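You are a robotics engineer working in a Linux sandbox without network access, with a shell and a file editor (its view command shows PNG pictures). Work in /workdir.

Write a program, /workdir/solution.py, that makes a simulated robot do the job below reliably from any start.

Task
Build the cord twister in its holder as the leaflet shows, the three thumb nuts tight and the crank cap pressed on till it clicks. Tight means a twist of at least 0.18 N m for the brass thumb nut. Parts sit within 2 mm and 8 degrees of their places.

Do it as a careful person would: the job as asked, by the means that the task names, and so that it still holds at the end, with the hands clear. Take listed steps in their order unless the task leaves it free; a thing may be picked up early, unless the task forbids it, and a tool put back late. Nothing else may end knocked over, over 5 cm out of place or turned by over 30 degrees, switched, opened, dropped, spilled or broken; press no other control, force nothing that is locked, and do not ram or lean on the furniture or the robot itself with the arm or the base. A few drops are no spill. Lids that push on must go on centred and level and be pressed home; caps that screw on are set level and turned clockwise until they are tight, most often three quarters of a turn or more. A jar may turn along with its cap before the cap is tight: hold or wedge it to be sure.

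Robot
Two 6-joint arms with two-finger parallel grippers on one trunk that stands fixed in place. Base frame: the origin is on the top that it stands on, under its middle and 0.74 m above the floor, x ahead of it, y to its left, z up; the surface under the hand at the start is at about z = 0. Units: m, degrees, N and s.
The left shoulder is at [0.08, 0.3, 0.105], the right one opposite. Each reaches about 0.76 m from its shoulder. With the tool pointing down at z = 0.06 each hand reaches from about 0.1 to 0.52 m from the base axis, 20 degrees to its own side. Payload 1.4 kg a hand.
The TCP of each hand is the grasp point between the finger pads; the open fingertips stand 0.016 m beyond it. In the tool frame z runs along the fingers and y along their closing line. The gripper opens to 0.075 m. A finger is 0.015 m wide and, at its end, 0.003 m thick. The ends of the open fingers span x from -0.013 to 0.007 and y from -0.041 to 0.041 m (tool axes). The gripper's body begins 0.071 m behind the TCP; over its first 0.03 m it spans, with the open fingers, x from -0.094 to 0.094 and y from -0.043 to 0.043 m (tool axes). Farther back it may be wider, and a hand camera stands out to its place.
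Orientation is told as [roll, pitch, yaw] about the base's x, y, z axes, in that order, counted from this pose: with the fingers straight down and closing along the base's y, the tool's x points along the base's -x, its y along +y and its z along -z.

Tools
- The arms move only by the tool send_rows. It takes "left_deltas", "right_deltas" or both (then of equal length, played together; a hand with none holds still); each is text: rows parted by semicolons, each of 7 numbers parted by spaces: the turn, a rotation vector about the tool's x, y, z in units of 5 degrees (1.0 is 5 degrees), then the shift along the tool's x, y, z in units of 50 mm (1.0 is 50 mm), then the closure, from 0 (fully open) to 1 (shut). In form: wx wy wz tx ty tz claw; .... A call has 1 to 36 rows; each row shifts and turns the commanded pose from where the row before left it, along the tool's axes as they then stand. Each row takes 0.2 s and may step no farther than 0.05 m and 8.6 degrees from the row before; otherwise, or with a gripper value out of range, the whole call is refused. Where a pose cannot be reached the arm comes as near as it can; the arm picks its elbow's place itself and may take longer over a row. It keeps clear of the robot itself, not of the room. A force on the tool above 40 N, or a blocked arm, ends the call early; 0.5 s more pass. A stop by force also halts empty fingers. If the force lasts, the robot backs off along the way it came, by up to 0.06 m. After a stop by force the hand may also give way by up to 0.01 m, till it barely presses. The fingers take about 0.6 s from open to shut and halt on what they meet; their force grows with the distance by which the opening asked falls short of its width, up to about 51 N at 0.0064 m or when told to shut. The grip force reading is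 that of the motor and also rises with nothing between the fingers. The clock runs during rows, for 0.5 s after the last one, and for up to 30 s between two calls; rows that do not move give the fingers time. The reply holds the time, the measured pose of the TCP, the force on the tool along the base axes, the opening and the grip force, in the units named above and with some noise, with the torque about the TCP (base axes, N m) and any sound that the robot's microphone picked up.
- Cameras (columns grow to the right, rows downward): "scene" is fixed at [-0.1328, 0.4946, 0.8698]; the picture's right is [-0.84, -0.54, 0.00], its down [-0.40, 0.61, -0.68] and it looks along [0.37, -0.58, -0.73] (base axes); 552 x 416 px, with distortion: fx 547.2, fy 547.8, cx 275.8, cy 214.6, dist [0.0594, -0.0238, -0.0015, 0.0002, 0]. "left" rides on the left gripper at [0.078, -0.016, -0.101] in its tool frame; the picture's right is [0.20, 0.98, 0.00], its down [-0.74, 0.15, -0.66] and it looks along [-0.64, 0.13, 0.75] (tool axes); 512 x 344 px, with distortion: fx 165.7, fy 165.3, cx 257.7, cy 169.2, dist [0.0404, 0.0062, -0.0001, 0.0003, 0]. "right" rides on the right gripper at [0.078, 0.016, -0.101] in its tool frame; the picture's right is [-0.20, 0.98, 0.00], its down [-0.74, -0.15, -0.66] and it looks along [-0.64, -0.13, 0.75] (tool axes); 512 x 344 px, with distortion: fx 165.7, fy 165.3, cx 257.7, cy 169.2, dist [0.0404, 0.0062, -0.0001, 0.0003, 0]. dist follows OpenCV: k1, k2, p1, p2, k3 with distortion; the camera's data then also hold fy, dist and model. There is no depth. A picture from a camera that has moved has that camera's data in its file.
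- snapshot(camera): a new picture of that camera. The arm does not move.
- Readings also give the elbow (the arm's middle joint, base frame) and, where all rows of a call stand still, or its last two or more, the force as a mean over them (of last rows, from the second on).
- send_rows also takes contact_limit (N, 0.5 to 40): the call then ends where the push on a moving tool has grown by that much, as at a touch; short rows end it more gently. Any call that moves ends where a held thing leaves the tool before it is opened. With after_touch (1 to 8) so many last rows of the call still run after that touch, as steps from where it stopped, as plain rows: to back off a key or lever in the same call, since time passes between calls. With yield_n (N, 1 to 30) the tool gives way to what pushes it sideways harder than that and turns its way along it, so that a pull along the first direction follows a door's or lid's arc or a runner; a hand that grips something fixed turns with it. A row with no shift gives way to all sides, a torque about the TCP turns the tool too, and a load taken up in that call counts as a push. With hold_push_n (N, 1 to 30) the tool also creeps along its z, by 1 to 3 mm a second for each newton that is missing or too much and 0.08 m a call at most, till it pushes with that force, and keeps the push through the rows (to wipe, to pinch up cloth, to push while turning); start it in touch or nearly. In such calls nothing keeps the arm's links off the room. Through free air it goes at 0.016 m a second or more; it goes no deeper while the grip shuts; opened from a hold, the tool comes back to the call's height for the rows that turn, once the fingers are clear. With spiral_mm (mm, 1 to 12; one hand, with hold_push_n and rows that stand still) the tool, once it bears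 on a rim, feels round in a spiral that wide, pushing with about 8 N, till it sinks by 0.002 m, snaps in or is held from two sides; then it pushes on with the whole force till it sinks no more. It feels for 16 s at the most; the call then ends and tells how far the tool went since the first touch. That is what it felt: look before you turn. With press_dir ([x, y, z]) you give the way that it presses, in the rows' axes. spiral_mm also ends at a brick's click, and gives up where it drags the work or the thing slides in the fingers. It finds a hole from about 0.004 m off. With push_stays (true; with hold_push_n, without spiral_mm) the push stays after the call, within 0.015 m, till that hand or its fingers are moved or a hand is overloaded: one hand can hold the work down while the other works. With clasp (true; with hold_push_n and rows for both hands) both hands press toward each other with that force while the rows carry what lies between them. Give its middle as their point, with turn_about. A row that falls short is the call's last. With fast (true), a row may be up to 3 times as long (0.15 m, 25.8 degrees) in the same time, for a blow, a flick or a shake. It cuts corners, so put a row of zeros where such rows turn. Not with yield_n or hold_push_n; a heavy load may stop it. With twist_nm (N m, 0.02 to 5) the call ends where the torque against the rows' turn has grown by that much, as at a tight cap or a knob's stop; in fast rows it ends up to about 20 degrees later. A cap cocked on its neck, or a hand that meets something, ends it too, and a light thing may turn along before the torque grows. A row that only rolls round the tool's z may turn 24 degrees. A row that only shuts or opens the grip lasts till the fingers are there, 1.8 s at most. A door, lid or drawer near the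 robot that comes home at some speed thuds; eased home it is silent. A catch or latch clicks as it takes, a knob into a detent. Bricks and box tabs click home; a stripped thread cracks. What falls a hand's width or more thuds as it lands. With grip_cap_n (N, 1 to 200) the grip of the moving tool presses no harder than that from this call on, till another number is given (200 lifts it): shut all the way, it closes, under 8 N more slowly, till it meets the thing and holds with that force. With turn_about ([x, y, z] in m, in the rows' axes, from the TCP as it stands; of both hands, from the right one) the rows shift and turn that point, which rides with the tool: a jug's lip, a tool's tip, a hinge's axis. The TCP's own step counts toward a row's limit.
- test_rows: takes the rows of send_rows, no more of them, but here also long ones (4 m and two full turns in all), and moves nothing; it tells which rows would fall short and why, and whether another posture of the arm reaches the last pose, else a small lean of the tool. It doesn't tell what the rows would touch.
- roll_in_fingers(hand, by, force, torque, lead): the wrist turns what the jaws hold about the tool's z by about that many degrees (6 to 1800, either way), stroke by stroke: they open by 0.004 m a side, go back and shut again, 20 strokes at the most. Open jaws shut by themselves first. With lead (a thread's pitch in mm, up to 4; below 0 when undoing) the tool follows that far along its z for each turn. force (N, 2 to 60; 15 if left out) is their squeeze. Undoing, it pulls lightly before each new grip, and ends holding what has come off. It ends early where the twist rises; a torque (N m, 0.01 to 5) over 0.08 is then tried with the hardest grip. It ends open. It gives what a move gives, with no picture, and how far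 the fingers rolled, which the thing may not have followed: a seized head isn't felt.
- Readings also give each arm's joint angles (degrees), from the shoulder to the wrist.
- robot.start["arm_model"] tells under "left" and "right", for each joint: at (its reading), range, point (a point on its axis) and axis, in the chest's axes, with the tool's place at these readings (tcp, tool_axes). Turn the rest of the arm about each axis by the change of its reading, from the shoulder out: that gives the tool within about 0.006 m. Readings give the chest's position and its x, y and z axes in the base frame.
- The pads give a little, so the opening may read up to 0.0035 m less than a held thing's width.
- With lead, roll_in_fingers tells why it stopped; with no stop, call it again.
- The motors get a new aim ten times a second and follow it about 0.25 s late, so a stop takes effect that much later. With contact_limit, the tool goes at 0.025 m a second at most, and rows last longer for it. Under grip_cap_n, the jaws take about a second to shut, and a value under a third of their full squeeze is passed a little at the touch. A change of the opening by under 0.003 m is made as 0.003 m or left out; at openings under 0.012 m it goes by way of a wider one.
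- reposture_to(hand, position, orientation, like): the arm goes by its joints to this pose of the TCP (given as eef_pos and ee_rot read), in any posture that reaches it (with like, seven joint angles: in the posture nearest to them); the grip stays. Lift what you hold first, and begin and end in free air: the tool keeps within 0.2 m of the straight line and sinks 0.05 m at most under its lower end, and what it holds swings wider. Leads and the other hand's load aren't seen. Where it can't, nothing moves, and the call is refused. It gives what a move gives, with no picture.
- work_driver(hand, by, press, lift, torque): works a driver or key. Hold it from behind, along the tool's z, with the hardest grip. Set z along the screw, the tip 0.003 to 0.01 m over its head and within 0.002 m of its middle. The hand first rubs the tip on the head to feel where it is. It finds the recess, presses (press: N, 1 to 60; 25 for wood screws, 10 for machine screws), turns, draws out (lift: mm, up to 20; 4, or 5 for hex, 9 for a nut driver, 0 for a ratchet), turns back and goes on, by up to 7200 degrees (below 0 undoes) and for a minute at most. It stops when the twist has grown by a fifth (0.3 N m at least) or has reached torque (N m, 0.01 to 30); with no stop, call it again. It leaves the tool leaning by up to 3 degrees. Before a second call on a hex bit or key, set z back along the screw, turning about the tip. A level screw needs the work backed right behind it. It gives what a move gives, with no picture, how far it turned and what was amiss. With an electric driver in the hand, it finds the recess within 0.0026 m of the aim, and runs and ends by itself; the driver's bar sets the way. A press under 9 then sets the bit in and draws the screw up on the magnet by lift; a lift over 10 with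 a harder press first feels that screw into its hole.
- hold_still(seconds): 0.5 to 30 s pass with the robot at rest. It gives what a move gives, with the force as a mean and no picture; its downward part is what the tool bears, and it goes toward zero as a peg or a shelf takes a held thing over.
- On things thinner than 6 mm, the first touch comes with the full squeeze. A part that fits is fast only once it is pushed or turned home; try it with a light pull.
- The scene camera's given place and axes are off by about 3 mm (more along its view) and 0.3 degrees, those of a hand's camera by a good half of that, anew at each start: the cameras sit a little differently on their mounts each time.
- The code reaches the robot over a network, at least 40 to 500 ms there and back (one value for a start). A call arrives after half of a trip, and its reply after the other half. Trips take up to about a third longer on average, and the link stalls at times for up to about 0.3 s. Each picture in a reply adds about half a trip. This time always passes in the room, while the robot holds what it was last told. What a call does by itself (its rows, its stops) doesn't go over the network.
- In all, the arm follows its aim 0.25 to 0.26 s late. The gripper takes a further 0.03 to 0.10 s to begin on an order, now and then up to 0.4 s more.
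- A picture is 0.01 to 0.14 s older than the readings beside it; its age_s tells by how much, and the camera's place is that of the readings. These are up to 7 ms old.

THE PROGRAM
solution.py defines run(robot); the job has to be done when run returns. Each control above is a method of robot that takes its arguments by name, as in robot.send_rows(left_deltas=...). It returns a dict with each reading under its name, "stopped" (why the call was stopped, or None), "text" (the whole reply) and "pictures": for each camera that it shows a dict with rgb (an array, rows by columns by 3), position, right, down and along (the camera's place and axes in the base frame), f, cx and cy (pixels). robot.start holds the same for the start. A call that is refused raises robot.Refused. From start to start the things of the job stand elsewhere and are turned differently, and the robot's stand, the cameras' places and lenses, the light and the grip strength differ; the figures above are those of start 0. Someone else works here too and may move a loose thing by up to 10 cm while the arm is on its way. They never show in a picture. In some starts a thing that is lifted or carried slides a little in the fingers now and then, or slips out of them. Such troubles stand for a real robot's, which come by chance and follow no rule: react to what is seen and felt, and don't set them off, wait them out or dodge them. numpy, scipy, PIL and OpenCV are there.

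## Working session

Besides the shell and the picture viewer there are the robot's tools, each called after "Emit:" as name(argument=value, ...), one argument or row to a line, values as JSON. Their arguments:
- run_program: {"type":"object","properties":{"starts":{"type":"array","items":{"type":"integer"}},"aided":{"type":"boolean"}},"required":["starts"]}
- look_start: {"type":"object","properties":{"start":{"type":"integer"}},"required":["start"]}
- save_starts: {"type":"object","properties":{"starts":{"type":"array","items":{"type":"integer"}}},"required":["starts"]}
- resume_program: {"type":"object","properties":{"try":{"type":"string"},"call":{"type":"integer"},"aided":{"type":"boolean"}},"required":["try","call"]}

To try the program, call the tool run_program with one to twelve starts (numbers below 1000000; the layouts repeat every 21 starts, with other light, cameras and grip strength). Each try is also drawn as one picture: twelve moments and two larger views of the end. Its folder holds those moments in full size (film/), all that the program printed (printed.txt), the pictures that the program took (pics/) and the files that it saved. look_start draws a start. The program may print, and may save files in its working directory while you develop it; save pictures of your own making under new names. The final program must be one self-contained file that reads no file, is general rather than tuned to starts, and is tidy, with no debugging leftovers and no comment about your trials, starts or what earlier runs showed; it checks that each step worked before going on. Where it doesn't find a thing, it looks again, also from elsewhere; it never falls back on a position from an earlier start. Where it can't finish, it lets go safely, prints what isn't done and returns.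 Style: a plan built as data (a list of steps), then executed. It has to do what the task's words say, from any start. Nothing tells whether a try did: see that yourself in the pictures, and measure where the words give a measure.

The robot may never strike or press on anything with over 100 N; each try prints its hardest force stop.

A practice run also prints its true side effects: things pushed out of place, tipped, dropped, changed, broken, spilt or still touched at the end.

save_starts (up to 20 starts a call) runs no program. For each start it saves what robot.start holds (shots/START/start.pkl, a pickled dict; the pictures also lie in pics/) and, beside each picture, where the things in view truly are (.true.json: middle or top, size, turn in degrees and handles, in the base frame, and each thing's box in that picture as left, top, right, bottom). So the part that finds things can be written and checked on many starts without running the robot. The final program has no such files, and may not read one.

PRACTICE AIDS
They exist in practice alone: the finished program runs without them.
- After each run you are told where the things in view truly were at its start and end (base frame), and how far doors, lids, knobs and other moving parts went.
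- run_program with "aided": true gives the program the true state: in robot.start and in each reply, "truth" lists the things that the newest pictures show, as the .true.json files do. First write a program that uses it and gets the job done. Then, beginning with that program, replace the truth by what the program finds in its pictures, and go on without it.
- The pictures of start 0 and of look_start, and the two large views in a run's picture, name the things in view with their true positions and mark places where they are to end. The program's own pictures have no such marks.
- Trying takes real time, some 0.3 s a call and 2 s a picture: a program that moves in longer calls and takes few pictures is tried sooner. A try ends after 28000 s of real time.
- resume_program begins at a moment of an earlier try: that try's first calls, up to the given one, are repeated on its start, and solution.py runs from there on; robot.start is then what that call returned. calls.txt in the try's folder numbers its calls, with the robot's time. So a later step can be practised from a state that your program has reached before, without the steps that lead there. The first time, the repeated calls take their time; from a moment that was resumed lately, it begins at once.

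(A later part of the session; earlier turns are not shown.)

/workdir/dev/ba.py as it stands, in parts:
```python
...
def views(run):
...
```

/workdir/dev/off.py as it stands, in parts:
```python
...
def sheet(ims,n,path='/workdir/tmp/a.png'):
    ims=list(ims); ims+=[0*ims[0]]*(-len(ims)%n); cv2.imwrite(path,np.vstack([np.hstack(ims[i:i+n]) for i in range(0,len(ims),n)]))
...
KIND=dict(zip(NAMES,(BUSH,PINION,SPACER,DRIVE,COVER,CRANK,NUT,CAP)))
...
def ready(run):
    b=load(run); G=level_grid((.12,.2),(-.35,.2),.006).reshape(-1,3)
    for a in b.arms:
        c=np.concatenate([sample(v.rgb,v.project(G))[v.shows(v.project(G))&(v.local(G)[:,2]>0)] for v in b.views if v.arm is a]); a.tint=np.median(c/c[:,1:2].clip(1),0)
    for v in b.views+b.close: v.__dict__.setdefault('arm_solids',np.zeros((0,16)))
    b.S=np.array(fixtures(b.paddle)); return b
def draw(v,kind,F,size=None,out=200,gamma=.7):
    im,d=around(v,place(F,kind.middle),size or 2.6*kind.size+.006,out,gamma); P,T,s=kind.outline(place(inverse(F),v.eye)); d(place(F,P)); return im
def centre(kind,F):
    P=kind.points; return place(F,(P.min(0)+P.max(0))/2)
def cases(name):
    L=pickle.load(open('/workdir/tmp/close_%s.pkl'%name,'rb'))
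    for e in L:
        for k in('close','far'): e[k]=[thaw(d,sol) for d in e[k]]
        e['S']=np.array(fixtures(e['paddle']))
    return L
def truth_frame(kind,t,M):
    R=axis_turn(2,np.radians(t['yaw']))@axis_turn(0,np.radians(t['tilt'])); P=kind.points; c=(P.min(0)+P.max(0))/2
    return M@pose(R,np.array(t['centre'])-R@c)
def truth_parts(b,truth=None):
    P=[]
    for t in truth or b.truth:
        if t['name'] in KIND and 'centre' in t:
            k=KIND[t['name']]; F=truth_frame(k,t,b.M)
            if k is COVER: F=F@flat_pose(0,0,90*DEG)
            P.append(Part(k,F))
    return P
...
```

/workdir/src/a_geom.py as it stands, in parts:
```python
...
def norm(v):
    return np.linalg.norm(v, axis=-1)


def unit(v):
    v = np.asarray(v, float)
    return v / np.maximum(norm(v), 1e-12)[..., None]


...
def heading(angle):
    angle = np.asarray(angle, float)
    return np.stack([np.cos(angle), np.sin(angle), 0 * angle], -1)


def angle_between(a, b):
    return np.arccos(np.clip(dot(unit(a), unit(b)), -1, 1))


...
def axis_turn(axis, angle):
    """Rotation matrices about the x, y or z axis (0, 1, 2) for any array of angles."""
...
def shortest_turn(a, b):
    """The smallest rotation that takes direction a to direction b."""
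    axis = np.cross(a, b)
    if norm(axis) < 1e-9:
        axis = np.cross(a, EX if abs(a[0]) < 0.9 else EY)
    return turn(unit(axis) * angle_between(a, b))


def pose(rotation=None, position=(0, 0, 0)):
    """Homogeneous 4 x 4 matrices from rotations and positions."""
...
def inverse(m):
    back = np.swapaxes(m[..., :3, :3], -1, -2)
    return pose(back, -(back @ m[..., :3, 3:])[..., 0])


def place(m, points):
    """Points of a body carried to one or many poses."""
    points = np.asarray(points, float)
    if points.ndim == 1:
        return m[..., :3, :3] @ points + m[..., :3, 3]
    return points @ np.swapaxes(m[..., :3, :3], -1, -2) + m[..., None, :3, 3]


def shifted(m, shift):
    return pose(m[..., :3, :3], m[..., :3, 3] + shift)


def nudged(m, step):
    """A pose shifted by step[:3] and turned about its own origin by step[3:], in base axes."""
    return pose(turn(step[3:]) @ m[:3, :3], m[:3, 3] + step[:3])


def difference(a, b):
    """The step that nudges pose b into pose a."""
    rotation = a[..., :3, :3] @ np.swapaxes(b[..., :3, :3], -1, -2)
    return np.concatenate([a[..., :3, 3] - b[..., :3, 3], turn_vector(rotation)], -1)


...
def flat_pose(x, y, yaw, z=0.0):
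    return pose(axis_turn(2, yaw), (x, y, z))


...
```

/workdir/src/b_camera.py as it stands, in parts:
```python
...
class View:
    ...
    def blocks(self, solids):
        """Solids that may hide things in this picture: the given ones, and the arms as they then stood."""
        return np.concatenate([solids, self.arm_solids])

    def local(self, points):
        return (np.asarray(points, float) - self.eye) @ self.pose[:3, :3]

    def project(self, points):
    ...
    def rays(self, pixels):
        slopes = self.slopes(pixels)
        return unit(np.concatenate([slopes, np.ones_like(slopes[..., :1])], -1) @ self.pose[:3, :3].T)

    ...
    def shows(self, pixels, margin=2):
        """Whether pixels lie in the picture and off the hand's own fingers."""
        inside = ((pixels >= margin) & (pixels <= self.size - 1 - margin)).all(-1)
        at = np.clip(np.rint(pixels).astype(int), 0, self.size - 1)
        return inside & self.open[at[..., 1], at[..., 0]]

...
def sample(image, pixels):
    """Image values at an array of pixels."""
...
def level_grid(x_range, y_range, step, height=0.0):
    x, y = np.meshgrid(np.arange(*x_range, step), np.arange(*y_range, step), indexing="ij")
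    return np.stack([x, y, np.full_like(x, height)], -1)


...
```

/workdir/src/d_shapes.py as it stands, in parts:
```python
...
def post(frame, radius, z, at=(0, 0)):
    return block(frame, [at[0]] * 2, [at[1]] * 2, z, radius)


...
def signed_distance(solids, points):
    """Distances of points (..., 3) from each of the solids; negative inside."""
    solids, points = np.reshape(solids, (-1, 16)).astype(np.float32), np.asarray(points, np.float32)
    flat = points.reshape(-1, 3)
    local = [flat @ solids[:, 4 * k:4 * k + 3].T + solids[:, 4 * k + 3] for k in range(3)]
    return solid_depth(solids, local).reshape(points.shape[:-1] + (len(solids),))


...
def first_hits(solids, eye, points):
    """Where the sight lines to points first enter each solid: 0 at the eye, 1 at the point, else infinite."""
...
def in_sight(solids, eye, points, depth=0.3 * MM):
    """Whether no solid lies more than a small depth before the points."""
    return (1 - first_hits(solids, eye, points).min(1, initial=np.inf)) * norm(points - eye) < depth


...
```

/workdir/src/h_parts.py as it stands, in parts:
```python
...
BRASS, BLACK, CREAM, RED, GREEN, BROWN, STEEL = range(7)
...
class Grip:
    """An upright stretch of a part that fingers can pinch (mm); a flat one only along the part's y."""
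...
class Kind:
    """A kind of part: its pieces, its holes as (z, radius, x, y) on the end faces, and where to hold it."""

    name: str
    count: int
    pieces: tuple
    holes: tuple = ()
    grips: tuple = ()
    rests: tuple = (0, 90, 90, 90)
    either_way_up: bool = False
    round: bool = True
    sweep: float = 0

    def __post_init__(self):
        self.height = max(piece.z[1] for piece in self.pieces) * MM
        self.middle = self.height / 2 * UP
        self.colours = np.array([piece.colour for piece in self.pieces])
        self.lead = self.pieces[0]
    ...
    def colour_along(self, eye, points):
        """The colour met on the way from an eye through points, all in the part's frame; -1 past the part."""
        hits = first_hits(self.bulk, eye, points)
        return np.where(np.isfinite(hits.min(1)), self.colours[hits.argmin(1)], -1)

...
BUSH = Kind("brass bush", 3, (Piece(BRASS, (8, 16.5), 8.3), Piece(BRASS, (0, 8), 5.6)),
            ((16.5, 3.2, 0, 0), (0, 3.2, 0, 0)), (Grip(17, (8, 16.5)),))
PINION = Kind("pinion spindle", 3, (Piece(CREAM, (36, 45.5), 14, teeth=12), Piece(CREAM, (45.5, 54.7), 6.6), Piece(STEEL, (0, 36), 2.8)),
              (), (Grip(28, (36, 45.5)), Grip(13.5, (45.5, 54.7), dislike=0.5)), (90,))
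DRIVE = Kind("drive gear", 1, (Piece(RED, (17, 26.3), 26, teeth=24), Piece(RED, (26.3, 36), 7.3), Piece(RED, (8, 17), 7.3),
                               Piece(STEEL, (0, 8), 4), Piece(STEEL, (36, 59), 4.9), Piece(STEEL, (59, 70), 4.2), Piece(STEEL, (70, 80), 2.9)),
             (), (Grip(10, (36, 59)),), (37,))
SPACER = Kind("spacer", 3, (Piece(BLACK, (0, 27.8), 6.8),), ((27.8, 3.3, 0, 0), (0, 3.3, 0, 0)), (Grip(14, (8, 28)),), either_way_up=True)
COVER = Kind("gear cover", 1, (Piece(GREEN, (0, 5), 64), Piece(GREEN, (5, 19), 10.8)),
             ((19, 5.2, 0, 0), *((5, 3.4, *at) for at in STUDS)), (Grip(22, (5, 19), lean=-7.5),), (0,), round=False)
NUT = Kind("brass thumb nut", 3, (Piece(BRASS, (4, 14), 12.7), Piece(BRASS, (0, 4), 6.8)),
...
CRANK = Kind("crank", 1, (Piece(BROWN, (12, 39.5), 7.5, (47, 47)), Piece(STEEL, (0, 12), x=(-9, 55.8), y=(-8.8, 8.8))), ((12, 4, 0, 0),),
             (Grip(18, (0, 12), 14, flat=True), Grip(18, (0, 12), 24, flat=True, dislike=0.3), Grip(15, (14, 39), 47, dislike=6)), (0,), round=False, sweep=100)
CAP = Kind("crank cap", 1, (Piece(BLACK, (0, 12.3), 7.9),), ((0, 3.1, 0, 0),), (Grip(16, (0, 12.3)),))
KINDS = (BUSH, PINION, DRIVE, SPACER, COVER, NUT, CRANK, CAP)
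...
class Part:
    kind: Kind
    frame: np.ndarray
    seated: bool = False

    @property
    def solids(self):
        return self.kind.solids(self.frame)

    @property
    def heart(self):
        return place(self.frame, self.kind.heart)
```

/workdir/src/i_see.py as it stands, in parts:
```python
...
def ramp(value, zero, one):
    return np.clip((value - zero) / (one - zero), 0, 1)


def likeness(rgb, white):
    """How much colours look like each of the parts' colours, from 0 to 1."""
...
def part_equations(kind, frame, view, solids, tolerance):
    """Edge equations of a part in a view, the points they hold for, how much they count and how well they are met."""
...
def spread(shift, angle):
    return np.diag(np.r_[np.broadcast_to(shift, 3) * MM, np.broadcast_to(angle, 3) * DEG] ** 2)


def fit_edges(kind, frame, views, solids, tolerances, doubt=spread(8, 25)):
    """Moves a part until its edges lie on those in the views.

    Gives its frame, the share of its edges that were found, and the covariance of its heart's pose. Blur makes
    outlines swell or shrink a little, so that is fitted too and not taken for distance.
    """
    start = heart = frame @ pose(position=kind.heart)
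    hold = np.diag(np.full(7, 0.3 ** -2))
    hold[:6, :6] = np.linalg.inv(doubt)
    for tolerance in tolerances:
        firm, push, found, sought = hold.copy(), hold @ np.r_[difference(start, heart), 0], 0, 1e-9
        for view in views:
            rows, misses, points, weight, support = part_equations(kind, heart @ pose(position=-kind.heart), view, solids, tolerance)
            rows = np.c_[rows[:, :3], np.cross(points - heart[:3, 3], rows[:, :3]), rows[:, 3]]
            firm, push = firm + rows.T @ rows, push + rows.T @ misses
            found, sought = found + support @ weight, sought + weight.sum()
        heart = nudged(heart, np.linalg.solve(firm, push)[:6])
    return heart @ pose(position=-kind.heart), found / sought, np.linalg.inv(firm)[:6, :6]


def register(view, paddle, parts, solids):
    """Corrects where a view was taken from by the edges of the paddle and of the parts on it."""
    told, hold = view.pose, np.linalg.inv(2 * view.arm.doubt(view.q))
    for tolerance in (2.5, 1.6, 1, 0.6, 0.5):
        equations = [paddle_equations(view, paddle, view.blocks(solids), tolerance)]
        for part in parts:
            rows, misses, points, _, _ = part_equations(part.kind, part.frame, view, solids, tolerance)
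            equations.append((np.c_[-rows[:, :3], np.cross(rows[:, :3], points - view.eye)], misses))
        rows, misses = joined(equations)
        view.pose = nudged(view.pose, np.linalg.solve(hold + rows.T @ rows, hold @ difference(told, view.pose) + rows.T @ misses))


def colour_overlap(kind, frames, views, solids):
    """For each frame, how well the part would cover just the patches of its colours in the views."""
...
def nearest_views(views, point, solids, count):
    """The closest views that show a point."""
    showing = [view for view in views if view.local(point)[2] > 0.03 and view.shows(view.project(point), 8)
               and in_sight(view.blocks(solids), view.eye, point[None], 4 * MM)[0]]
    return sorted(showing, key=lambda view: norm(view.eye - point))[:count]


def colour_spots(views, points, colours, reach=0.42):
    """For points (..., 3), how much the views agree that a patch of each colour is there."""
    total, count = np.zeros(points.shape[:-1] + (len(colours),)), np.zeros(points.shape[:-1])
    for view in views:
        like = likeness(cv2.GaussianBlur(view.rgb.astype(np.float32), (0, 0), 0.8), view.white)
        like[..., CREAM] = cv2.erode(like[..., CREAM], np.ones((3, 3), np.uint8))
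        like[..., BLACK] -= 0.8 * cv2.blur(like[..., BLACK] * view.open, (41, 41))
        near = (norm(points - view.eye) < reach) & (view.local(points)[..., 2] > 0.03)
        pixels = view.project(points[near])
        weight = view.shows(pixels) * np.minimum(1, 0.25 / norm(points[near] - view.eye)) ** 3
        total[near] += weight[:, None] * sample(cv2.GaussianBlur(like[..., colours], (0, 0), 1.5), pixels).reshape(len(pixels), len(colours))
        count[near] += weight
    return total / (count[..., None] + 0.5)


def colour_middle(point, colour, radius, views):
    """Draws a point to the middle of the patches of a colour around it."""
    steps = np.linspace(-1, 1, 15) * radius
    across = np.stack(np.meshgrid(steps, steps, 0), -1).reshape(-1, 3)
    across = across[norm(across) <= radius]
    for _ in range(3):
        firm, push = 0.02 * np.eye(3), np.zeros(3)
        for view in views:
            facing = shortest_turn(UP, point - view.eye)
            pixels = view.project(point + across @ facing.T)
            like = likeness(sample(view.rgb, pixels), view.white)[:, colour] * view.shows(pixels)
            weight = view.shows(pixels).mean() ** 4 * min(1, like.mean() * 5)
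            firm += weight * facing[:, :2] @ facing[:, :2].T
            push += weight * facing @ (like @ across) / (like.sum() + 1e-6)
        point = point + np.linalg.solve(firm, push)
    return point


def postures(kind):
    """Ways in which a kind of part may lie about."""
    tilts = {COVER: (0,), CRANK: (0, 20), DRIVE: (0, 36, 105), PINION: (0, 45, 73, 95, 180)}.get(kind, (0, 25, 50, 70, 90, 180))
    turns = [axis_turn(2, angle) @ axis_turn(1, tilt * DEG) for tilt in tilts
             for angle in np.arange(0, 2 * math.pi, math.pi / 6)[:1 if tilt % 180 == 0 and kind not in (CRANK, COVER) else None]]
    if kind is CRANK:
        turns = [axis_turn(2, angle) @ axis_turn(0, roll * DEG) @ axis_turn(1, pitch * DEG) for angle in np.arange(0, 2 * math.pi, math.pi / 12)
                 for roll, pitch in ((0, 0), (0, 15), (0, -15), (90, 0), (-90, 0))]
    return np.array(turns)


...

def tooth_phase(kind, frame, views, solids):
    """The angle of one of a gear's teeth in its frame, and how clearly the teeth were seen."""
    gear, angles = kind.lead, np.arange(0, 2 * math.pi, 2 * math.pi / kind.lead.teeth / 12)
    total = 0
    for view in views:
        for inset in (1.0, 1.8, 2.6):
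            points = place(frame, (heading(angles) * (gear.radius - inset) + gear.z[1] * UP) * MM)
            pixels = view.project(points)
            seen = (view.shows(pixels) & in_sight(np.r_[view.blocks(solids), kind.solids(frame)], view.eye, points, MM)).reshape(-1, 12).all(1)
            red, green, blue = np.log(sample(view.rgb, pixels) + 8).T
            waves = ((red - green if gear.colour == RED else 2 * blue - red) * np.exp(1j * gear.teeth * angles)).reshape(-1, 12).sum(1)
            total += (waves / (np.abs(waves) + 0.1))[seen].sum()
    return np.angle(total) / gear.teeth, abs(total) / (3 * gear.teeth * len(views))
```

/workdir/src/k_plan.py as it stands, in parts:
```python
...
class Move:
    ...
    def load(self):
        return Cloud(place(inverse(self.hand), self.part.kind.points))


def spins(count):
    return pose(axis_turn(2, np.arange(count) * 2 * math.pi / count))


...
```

View /workdir/tmp/a.png

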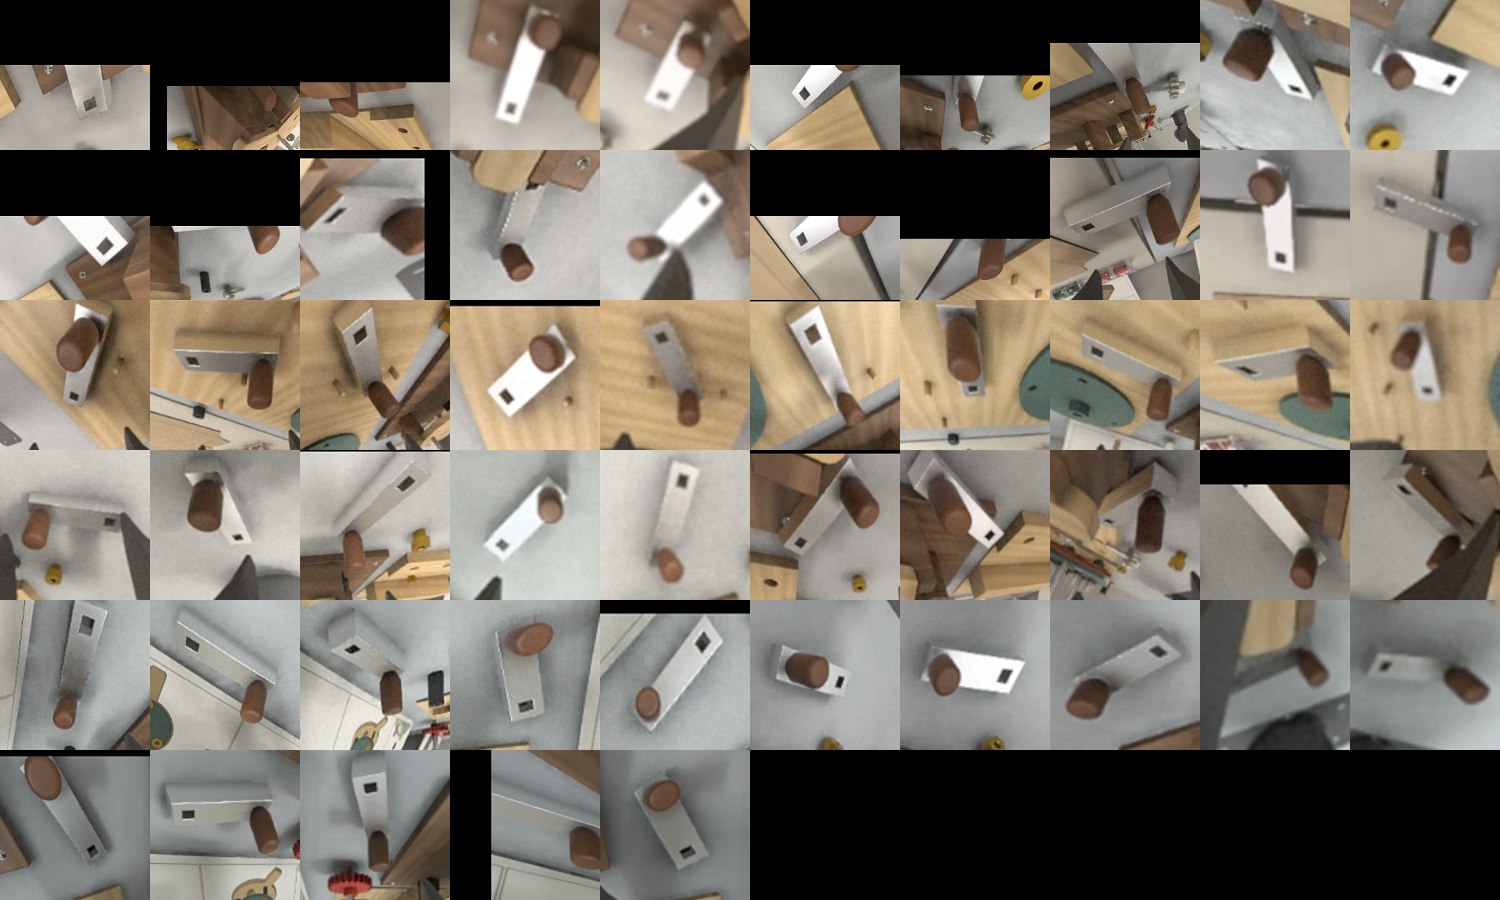

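```bash
cd /workdir; export OMP_NUM_THREADS=1 OPENBLAS_NUM_THREADS=1; cp -r src tmp/src_c5; python - <<'P'
s=open('src/i_see.py').read()
a=s.index('def fit_edges'); b=s.index('def register')
s=s[:a]+'''def fit_edges(kind, frame, views, solids, tolerances, doubt=spread(8, 25)):
    """Moves a part until its edges lie on those in the views.

    Gives its frame, the share of its edges that were found, and the covariance of its heart's pose. Blur makes
    outlines swell or shrink a little, and several views never quite agree, so both are fitted too.
    """
    start = heart = frame @ pose(position=kind.heart)
    hold = np.diag(np.r_[np.full(7, 0.3), np.full(3 * len(views), 0.6 * MM if len(views) > 1 else 1e-6)] ** -2)
    hold[:6, :6] = np.linalg.inv(doubt)
    shifts = np.zeros((len(views), 3))
    for tolerance in tolerances:
        firm, push, found, sought = hold.copy(), hold @ np.r_[difference(start, heart), 0, -shifts.ravel()], 0, 1e-9
        for k, view in enumerate(views):
            seen_at = shifted(heart, shifts[k]) @ pose(position=-kind.heart)
            rows, misses, points, weight, support = part_equations(kind, seen_at, view, solids, tolerance)
            own = np.kron(np.eye(len(views))[k], rows[:, :3])
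            rows = np.c_[rows[:, :3], np.cross(points - heart[:3, 3], rows[:, :3]), rows[:, 3], own]
            firm, push = firm + rows.T @ rows, push + rows.T @ misses
            found, sought = found + support @ weight, sought + weight.sum()
        step = np.linalg.solve(firm, push)
        heart, shifts = nudged(heart, step[:6]), shifts + step[7:].reshape(-1, 3)
    return heart @ pose(position=-kind.heart), found / sought, np.linalg.inv(firm)[:6, :6]


'''+s[b:]
a=s.index('def colour_spots'); b=s.index('def colour_middle')
s=s[:a]+'''def colour_votes(views, points, colours, solids, reach=0.4):
    """For each point, how much the views that show it agree that a patch of each colour is there."""
    total, count = np.zeros((len(points), len(colours))), np.zeros(len(points))
    for view in views:
        like = likeness(cv2.GaussianBlur(view.rgb.astype(np.float32), (0, 0), 0.8), view.white)
        like[..., CREAM] = cv2.erode(like[..., CREAM], np.ones((3, 3), np.uint8))
        for colour in (BLACK, CREAM, BROWN):
            like[..., colour] = cv2.morphologyEx(like[..., colour], cv2.MORPH_TOPHAT, np.ones((41, 41), np.uint8))
        coarse = np.stack(np.meshgrid(*(np.arange(0, size + 5, 5) for size in view.size)), -1)
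        free = first_hits(view.blocks(solids), view.eye, view.eye + view.rays(coarse).reshape(-1, 3)).min(1).clip(0, 1)
        near = np.flatnonzero((norm(points - view.eye) < reach) & (view.local(points)[:, 2] > 0.03))
        pixels, distance = view.project(points[near]), norm(points[near] - view.eye)
        weight = view.shows(pixels) * (distance < sample(free.reshape(coarse.shape[:2]), pixels / 5)) * np.minimum(1, 0.25 / distance) ** 3
        total[near] += weight[:, None] * sample(cv2.GaussianBlur(like, (0, 0), 1.5)[..., colours], pixels).reshape(len(near), len(colours))
        count[near] += weight
    return total / (count[:, None] + 1)


'''+s[b:]
a=s.index('def postures'); b=s.index('def tooth_phase')
s=s[:a]+'''def tilt_of(frame):
    return angle_between(frame[:3, 2], UP)


def postures(kind):
    """Ways in which a kind of part may lie about, in families that differ only by their heading."""
    tilts = [axis_turn(1, tilt * DEG) for tilt in kind.rests + kind.leans]
    tilts += [axis_turn(0, roll * DEG) for roll in (90, -90) if kind is CRANK]
    count = 24 if kind in (CRANK, PINION) else 12
    return [spins(1 if kind.round and abs(tilt[2, 2]) > 0.999 else count)[:, :3, :3] @ tilt for tilt in tilts]


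def at_rest(kind, frame, solids):
    """The nearest frame in which a part would lie freely on the flat thing under it."""
    heart, axis = place(frame, kind.heart), frame[:3, 2]
    tilt = min(np.radians(kind.rests), key=lambda rest: abs(rest - tilt_of(frame)))
    rotation = shortest_turn(axis, math.cos(tilt) * UP + math.sin(tilt) * unit(axis * (1, 1, 0) + 1e-9 * EX)) @ frame[:3, :3]
    rested = pose(rotation, heart - rotation @ kind.heart)
    lowest = place(rested, kind.points)[:, 2].min()
    above = place(rested, kind.middle) * (1, 1, 0) + (lowest + 5 * MM) * UP
    return shifted(rested, (5 * MM - min(first_hits(solids, above, above[None] - UP).min(), 0.1)) * UP)


def appraised(kind, frame, views, solids, tolerances, doubt=spread(8, 25)):
    """A loose part fitted to the views, with a score for its edges, its colours and its resting on something."""
    frame, edges, _ = fit_edges(kind, frame, views, solids, tolerances, doubt)
    gap = signed_distance(solids, place(frame, kind.points)).min()
    overlap = colour_overlap(kind, frame[None], views, solids)[0]
    return Part(kind, frame, (edges + overlap) / 2 * (0.4 + 0.6 * ramp(abs(gap), 9 * MM, MM)))


def recognise(kind, point, views, solids, tries=4):
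    """The best fit of a kind of part to the patch of its colour at a point."""
    lead = kind.lead
    point = colour_middle(point, lead.colour, 1.3 * math.hypot(lead.radius, np.ptp(lead.z) / 2) * MM, views)
    guesses = []
    for turns in postures(kind):
        frames = pose(turns, point - turns @ kind.heart)
        rough = colour_overlap(kind, frames, views[:4], solids)
        if kind in (PINION, CRANK, COVER) and rough.max() > 0.2:
            likely = np.argsort(-rough)[:6 if kind is PINION else None]
            frames, rough = frames[likely], rough[likely] + [fit_edges(kind, frame, views[:3], solids, [1.5])[1] for frame in frames[likely]]
        guesses.append(Part(kind, frames[rough.argmax()], rough.max()))
    fits = [Part(kind, guesses[0].frame, 0)]
    for guess in sorted(guesses, key=lambda guess: -guess.score)[:tries]:
        if guess.score > 0.2:
            fits.append(appraised(kind, guess.frame, views, solids, (2.5, 1.6, 1, 0.6)))
            rested = at_rest(kind, fits[-1].frame, solids)
            if angle_between(rested[:3, 2], fits[-1].frame[:3, 2]) < 20 * DEG:
                fits.append(appraised(kind, rested, views, solids, (1.6, 1, 0.6), spread((3, 3, 0.05), (0.05, 0.05, 10))))
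                fits[-1].score += 0.03
    return max(fits, key=lambda fit: fit.score)


def colour_leads(views, points, colours, solids, most=12):
    """The points at which the views agree best on each colour: (vote, colour, point), best first."""
    leads = []
    for colour, votes in zip(colours, colour_votes(views, points, colours, solids).T):
        radius = min(kind.lead.radius for kind in KINDS if kind.lead.colour == colour)
        for _ in range(most):
            if votes.max() > 0.1:
                leads.append((votes.max(), colour, points[votes.argmax()]))
                votes[norm((points - leads[-1][2]) * (1, 1, 0.5)) < (12 + radius) * MM] = 0
    return sorted(leads, key=lambda lead: -lead[0])


'''+s[b:]
open('src/i_see.py','w').write(s)
s=open('src/h_parts.py').read()
s=s.replace('''    rests: tuple = (0, 90, 90, 90)
''','''    rests: tuple = (0, 90, 180)
    leans: tuple = (25, 50, 130)
''')
s=s.replace('''(Grip(17, (8, 16.5)),))''','''(Grip(17, (8, 16.5)),), (0, 71, 90, 180), (35, 130))''')
s=s.replace('''dislike=0.5)), (90,))''','''dislike=0.5)), (73, 90, 180), (0, 45, 110))''')
s=s.replace('''(Grip(10, (36, 59)),), (37,))''','''(Grip(10, (36, 59)),), (37,), (0, 70, 115))''')
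s=s.replace('''(Grip(14, (8, 28)),), either_way_up=True)''','''(Grip(14, (8, 28)),), (0, 90, 180), (35, 65), either_way_up=True)''')
s=s.replace('''lean=-7.5),), (0,), round=False)''','''lean=-7.5),), (0,), (), round=False)''')
s=s.replace('''dislike=6)), (0,), round=False''','''dislike=6)), (0,), (18, -18), round=False''')
s=s.replace('''    frame: np.ndarray
    seated: bool = False
''','''    frame: np.ndarray
    score: float = 1.0
    seated: bool = False
''')
open('src/h_parts.py','w').write(s)
P
cat > tmp/t41.py <<'P'
import sys;sys.path.insert(0,'dev')
from exp import *
rng=np.random.default_rng(0); ims=[]
for n in sys.argv[1].split(','):
    for i,e in enumerate(cases(n)):
        k=KIND[e['t']['name']]; V=e['close']+e['far']; t0=time.process_time()
        F0=truth_frame(k,e['t'],e['M']); p=e['at']+rng.normal(0,.002,3)
        if k in (PINION,CRANK,DRIVE):
            G=place(pose(position=e['at']),level_grid((-.04,.04),(-.04,.04),.004)).reshape(-1,3); G=np.concatenate([G+z*UP for z in np.arange(-.015,.03,.005)]); G=G[signed_distance(e['S'],G).min(1)>.003]
            p=colour_leads(V,G,[k.lead.colour],e['S'],1)[0][2]
        V=nearest_views(V,p,e['S'],5)
        R=[recognise(kk,p,V,e['S']) for kk in KINDS if kk.lead.colour==k.lead.colour]; R.sort(key=lambda r:-r.score); r=R[0]
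        tilt=tilt_of(r.frame)/DEG; err=abs(tilt-e['t']['tilt']); err=min(err,abs(180-tilt-e['t']['tilt'])) if k in(SPACER,CAP) else err; d=norm(centre(r.kind,r.frame)-e['at'])/MM
        bad=r.kind is not k or err>4 or d>2.2
        print('%s%d:%s%.2f%s'%(n[:3],i,'' if r.kind is k else r.kind.name,r.score,'/%.2f'%R[1].score if len(R)>1 else ''),'!! d%.1f t%d/%d'%(d,tilt,e['t']['tilt']) if bad else '',end=' ',flush=True)
        if bad: ims+=([draw(v,r.kind,r.frame,out=150) for v in V]*5)[:5]
    print('%.1fs'%(time.process_time()-t0))
if ims: sheet(ims,10,'tmp/%s.png'%sys.argv[2])
P
python tmp/t41.py bush,cap,nut,spacer a > tmp/o0.txt 2>&1 & python tmp/t41.py cover,crank,gear,spindle o > tmp/o1.txt 2>&1; wait; cat tmp/o0.txt tmp/o1.txt
```

```text
bus0:0.73/0.34  bus1:0.71/0.36  bus2:0.68/0.32  bus3:0.53/0.35 !! d4.9 t0/0 bus4:0.75/0.33  bus5:0.81/0.42  bus6:0.71/0.38  bus7:0.82/0.41  bus8:0.88/0.42  bus9:0.73/0.33  bus10:0.66/0.28  bus11:0.66/0.31  1.3s
cap0:0.78/0.19  cap1:0.40/0.30 !! d2.5 t90/0 cap2:spacer0.00/0.00 !! d2.2 t0/0 cap3:0.76/0.42  cap4:0.71/0.38 !! d6.4 t0/0 cap5:0.91/0.21  cap6:0.82/0.18  cap7:0.41/0.28 !! d0.8 t90/0 cap8:0.85/0.22  cap9:0.77/0.35  1.1s
nut0:0.83/0.38  nut1:0.62/0.44 !! d0.3 t38/43 nut2:0.54/0.42  nut3:0.72/0.43  nut4:0.63/0.39  nut5:0.79/0.37  nut6:0.80/0.41  nut7:0.55/0.42  1.3s
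spa0:0.69/0.42  spa1:0.63/0.41  spa2:0.87/0.58  spa3:0.89/0.58  spa4:0.86/0.53  spa5:0.54/0.34  spa6:0.00/0.00 !! d8.8 t0/0 spa7:0.89/0.50  spa8:0.65/0.31  spa9:0.52/0.41  spa10:0.37/0.14  spa11:0.93/0.56  spa12:0.64/0.36  spa13:0.83/0.51  1.2s
cov0:0.67 !! d3.4 t0/0 cov1:0.57 !! d5.1 t3/4 cov2:0.79  cov3:0.87  cov4:0.00 !! d18.3 t0/0 cov5:0.00 !! d15.2 t0/0 cov6:0.00 !! d12.8 t0/0 cov7:0.11 !! d16.5 t14/6 cov8:0.00 !! d14.9 t0/0 cov9:0.00 !! d15.2 t0/5 cov10:0.00 !! d9.4 t0/0 0.0s
cra0:0.24 !! d10.3 t0/0 cra1:0.45  cra2:0.22 !! d1.1 t6/11 cra3:0.52  cra4:0.44 !! d3.0 t0/0 cra5:0.47 !! d4.0 t0/0 cra6:0.35 !! d37.6 t0/0 cra7:0.30 !! d47.7 t0/22 cra8:0.52  cra9:0.40  cra10:0.55  3.3s
gea0:0.69  gea1:0.71  gea2:0.78  gea3:0.71  gea4:0.75  gea5:0.73  gea6:0.77  1.7s
spi0:0.73  spi1:0.66  spi2:0.71  spi3:0.62 !! d2.7 t72/73 spi4:0.75  spi5:0.58  spi6:0.66  spi7:0.74  spi8:0.53  spi9:0.48 !! d28.1 t89/90 spi10:0.68  spi11:0.79  spi12:0.75  spi13:0.54  2.0s
```

View /workdir/tmp/a.png

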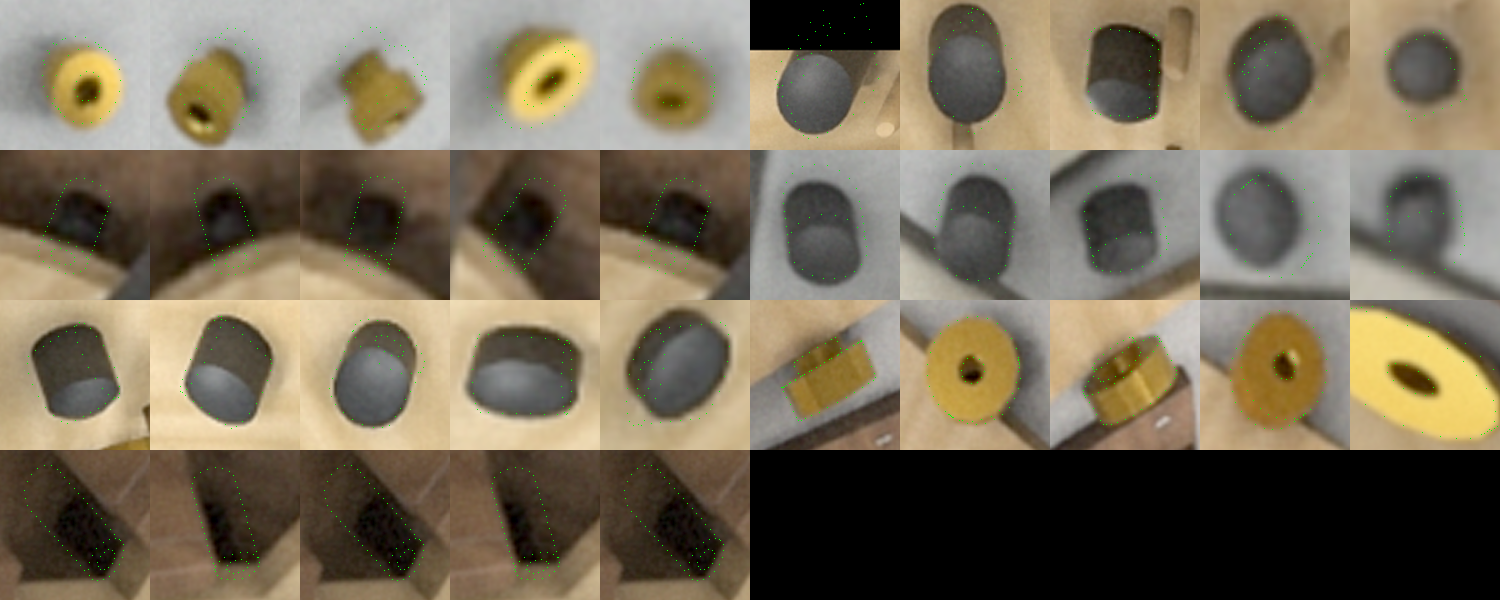

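View /workdir/tmp/o.png

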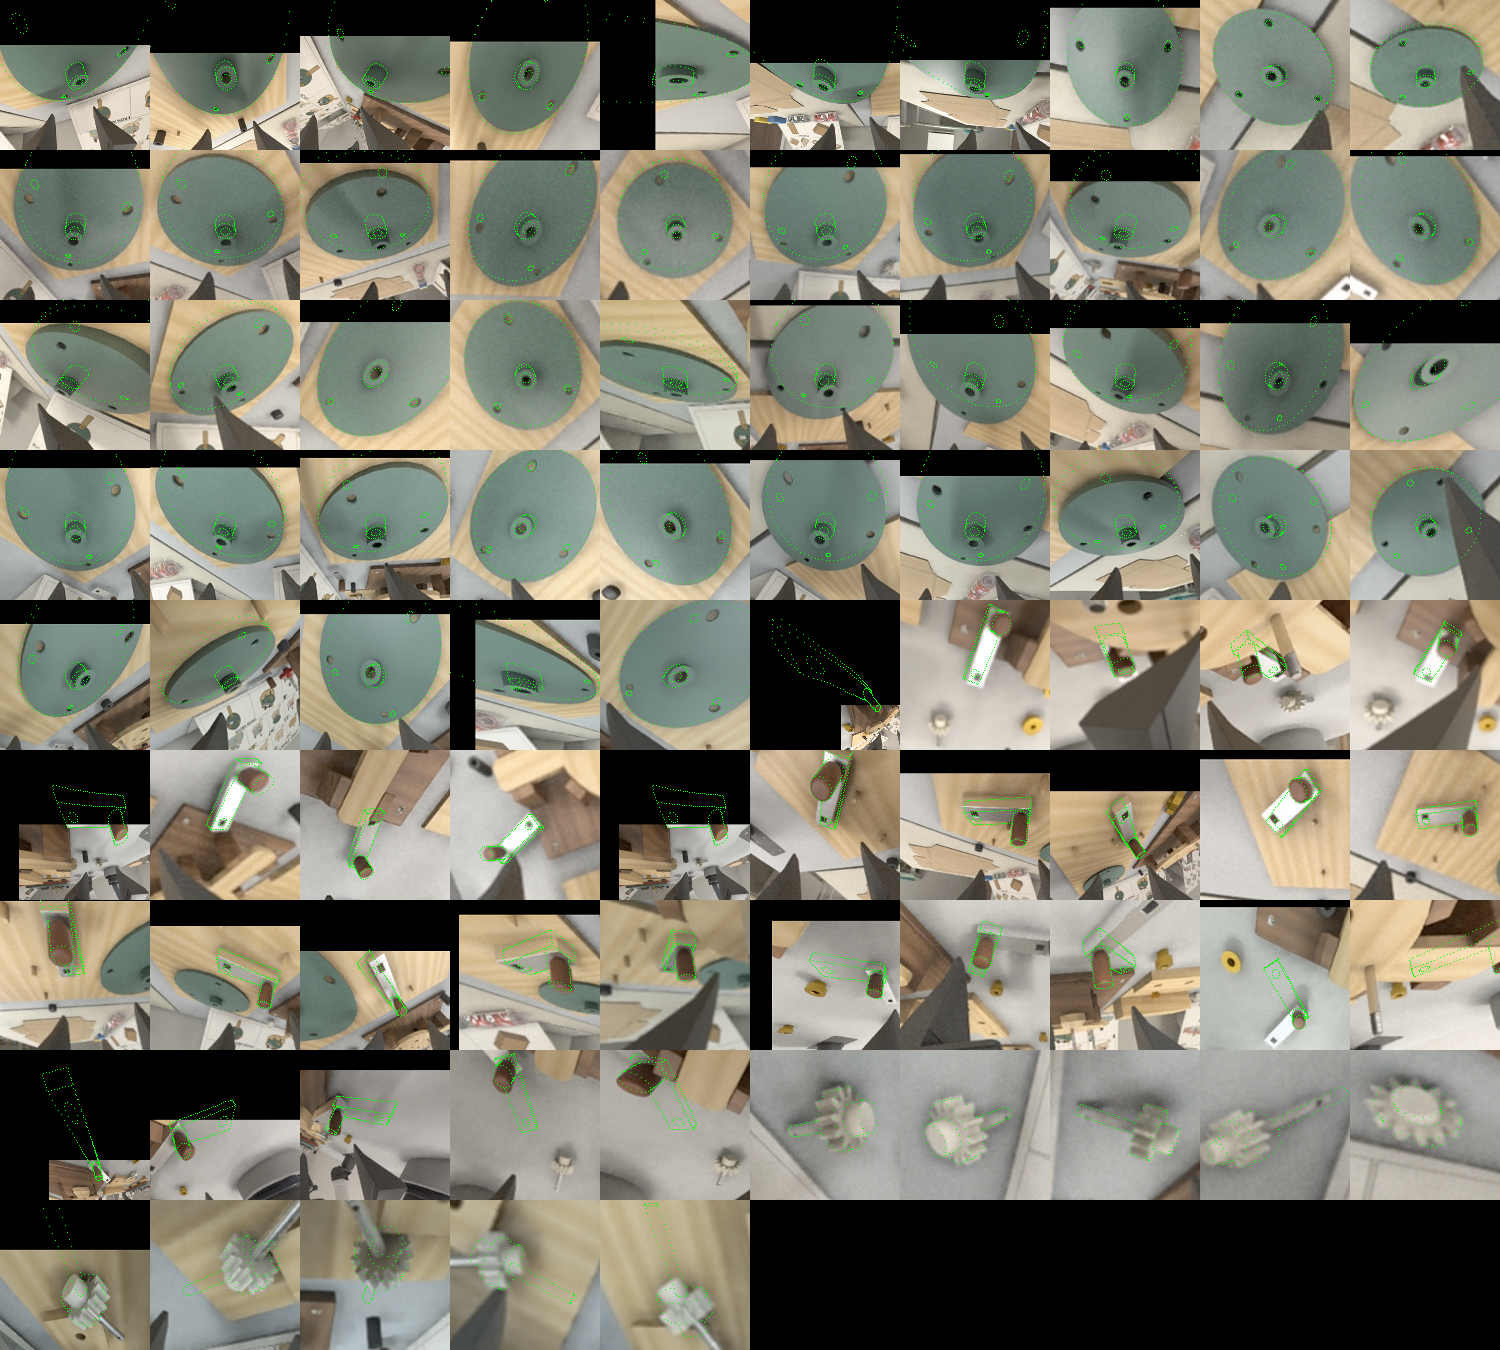

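```bash
cd /workdir; export OMP_NUM_THREADS=1 OPENBLAS_NUM_THREADS=1; cat > tmp/t42.py <<'P'
import sys;sys.path.insert(0,'dev')
from exp import *
import glob
C={}; rng=np.random.default_rng(0)
def add(key,v,P,S,own=None):
    px=v.project(P); ok=v.shows(px,4)&(v.local(P)[:,2]>.03)&in_sight(S,v.eye,P,1.0*MM)&(norm(P-v.eye)<.24)
    if ok.sum(): C.setdefault(key,[]).append(sample(cv2.GaussianBlur(v.rgb,(0,0),.6),px[ok])/v.white)
for run in sorted(glob.glob('runs/008_*')):
    b=ready(run); parts=truth_parts(b); S=np.array(list(b.S)+[s for p in parts for s in p.solids]+[post(pose(position=place(p.frame,p.kind.middle)),p.kind.size/MM,(-p.kind.size/MM,p.kind.size/MM)) for p in parts if p.kind is not COVER])
    for v in b.views:
        add('table',v,place(b.paddle,rng.uniform((-.24,-.3,0),(.16,.34,0),(300,3))),S)
        add('plate',v,place(b.paddle,rng.uniform((-.12,-.08,.01),(.085,.08,.01),(200,3))),S)
        add('wood',v,place(b.paddle,np.r_[rng.uniform((-.11,-.26,.008),(.15,-.13,.008),(60,3)),rng.uniform((-.1,.13,.004),(.13,.26,.004),(100,3))]),S)
for n in 'bush cap cover crank nut spacer spindle'.split():
    for i,e in enumerate(cases(n)):
        k=KIND[e['t']['name']]
        if (n,i) in (('bush',3),('cap',4),('crank',0),('crank',2),('crank',7)): continue
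        if e['t']['tilt'] in (0,180): F=truth_frame(k,e['t'],e['M'])
        elif k is CRANK or k is COVER: continue
        else: F=recognise(k,e['at'] if k is not PINION else colour_middle(e['at'],CREAM,.03,e['close']),e['close'],e['S']); F=F.frame if F.score>.6 else None
        if F is None: continue
        if k is CRANK:
            F=max((appraised(k,F@pose(position=(.0234,0,0))@flat_pose(0,0,a)@pose(position=(-.0234,0,0)),e['close']+e['far'][:2],e['S'],(2.5,1.5,1,.6)) for a in np.arange(4)*np.pi/2),key=lambda r:r.score).frame
        for v in e['close']:
            P=place(F,k.heart)+rng.uniform(-1,1,(300,3))*k.lead.radius*MM; eye=place(inverse(F),v.eye); L=place(inverse(F),P)
            ok=np.all([k.colour_along(eye,L+d*1.5*MM)==k.lead.colour for d in np.r_[np.eye(3),-np.eye(3)]],0)
            P=P[ok]+unit(v.eye-P[ok])*.005; add(['brass','black','cream','red','green','brown'][k.lead.colour],v,P,e['S'])
C={k:np.concatenate(v) for k,v in C.items()}; pickle.dump(C,open('tmp/colours.pkl','wb'))
P
python tmp/t42.py; cat > tmp/t43.py <<'P'
import sys;sys.path.insert(0,'dev')
from exp import *
C=pickle.load(open('tmp/colours.pkl','rb')); col=dict(table=(128,128,128),wood=(0,170,255),plate=(255,0,255),brass=(0,255,255),black=(255,80,0),cream=(255,255,255),green=(0,255,0),brown=(0,0,255))
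ims=[np.zeros((500,500,3),np.uint8) for _ in range(3)]; rng=np.random.default_rng(0)
for k,c in col.items():
    x=C[k]; L=likeness(x,np.ones(3)); print('%6s'%k,len(x),L.mean(0)[:6]); x=x[rng.choice(len(x),2500)]+.03; w,y,g=np.log(x[:,0]/x[:,1]),np.log(x[:,1]/x[:,2]),x[:,1]
    for im,(a,b) in zip(ims,(((w+.4)/1.2,(y+.3)/1.5),((w+y+.4)/1.8,g/1.5),((y-w+.5)/1.5,g/1.5))):
        im[np.clip(499-b*500,0,499).astype(int),np.clip(a*500,0,499).astype(int)]=c
for im,(t,x0,xs,y0,ys) in zip(ims,(('warm / yellow',-.4,1.2,-.3,1.5),('w+y / g',-.4,1.8,0,1.5),('y-w / g',-.5,1.5,0,1.5))):
    cv2.putText(im,t,(200,12),0,.45,(255,255,255))
    for u in np.arange(-.4,1.5,.2):
        cv2.putText(im,'%.1f'%u,(int((u-x0)/xs*500)-10,497),0,.35,(255,255,255)); cv2.putText(im,'%.1f'%u,(0,int(503-(u-y0)/ys*500)),0,.35,(255,255,255))
sheet(ims,3)
P
python tmp/t43.py
```

```text
 table 228 [0.   0.05 0.07 0.   0.   0.  ]
  wood 110 [0.   0.   0.01 0.   0.   0.  ]
 plate 870 [0.   0.   0.18 0.   0.   0.04]
 brass 9494 [0.9 0.  0.  0.  0.  0. ]
 black 12854 [0.   0.87 0.01 0.   0.   0.01]
 cream 3662 [0.   0.1  0.97 0.   0.   0.  ]
 green 1273 [0.   0.02 0.01 0.   0.96 0.  ]
 brown 4870 [0.   0.   0.02 0.   0.   0.81]
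```

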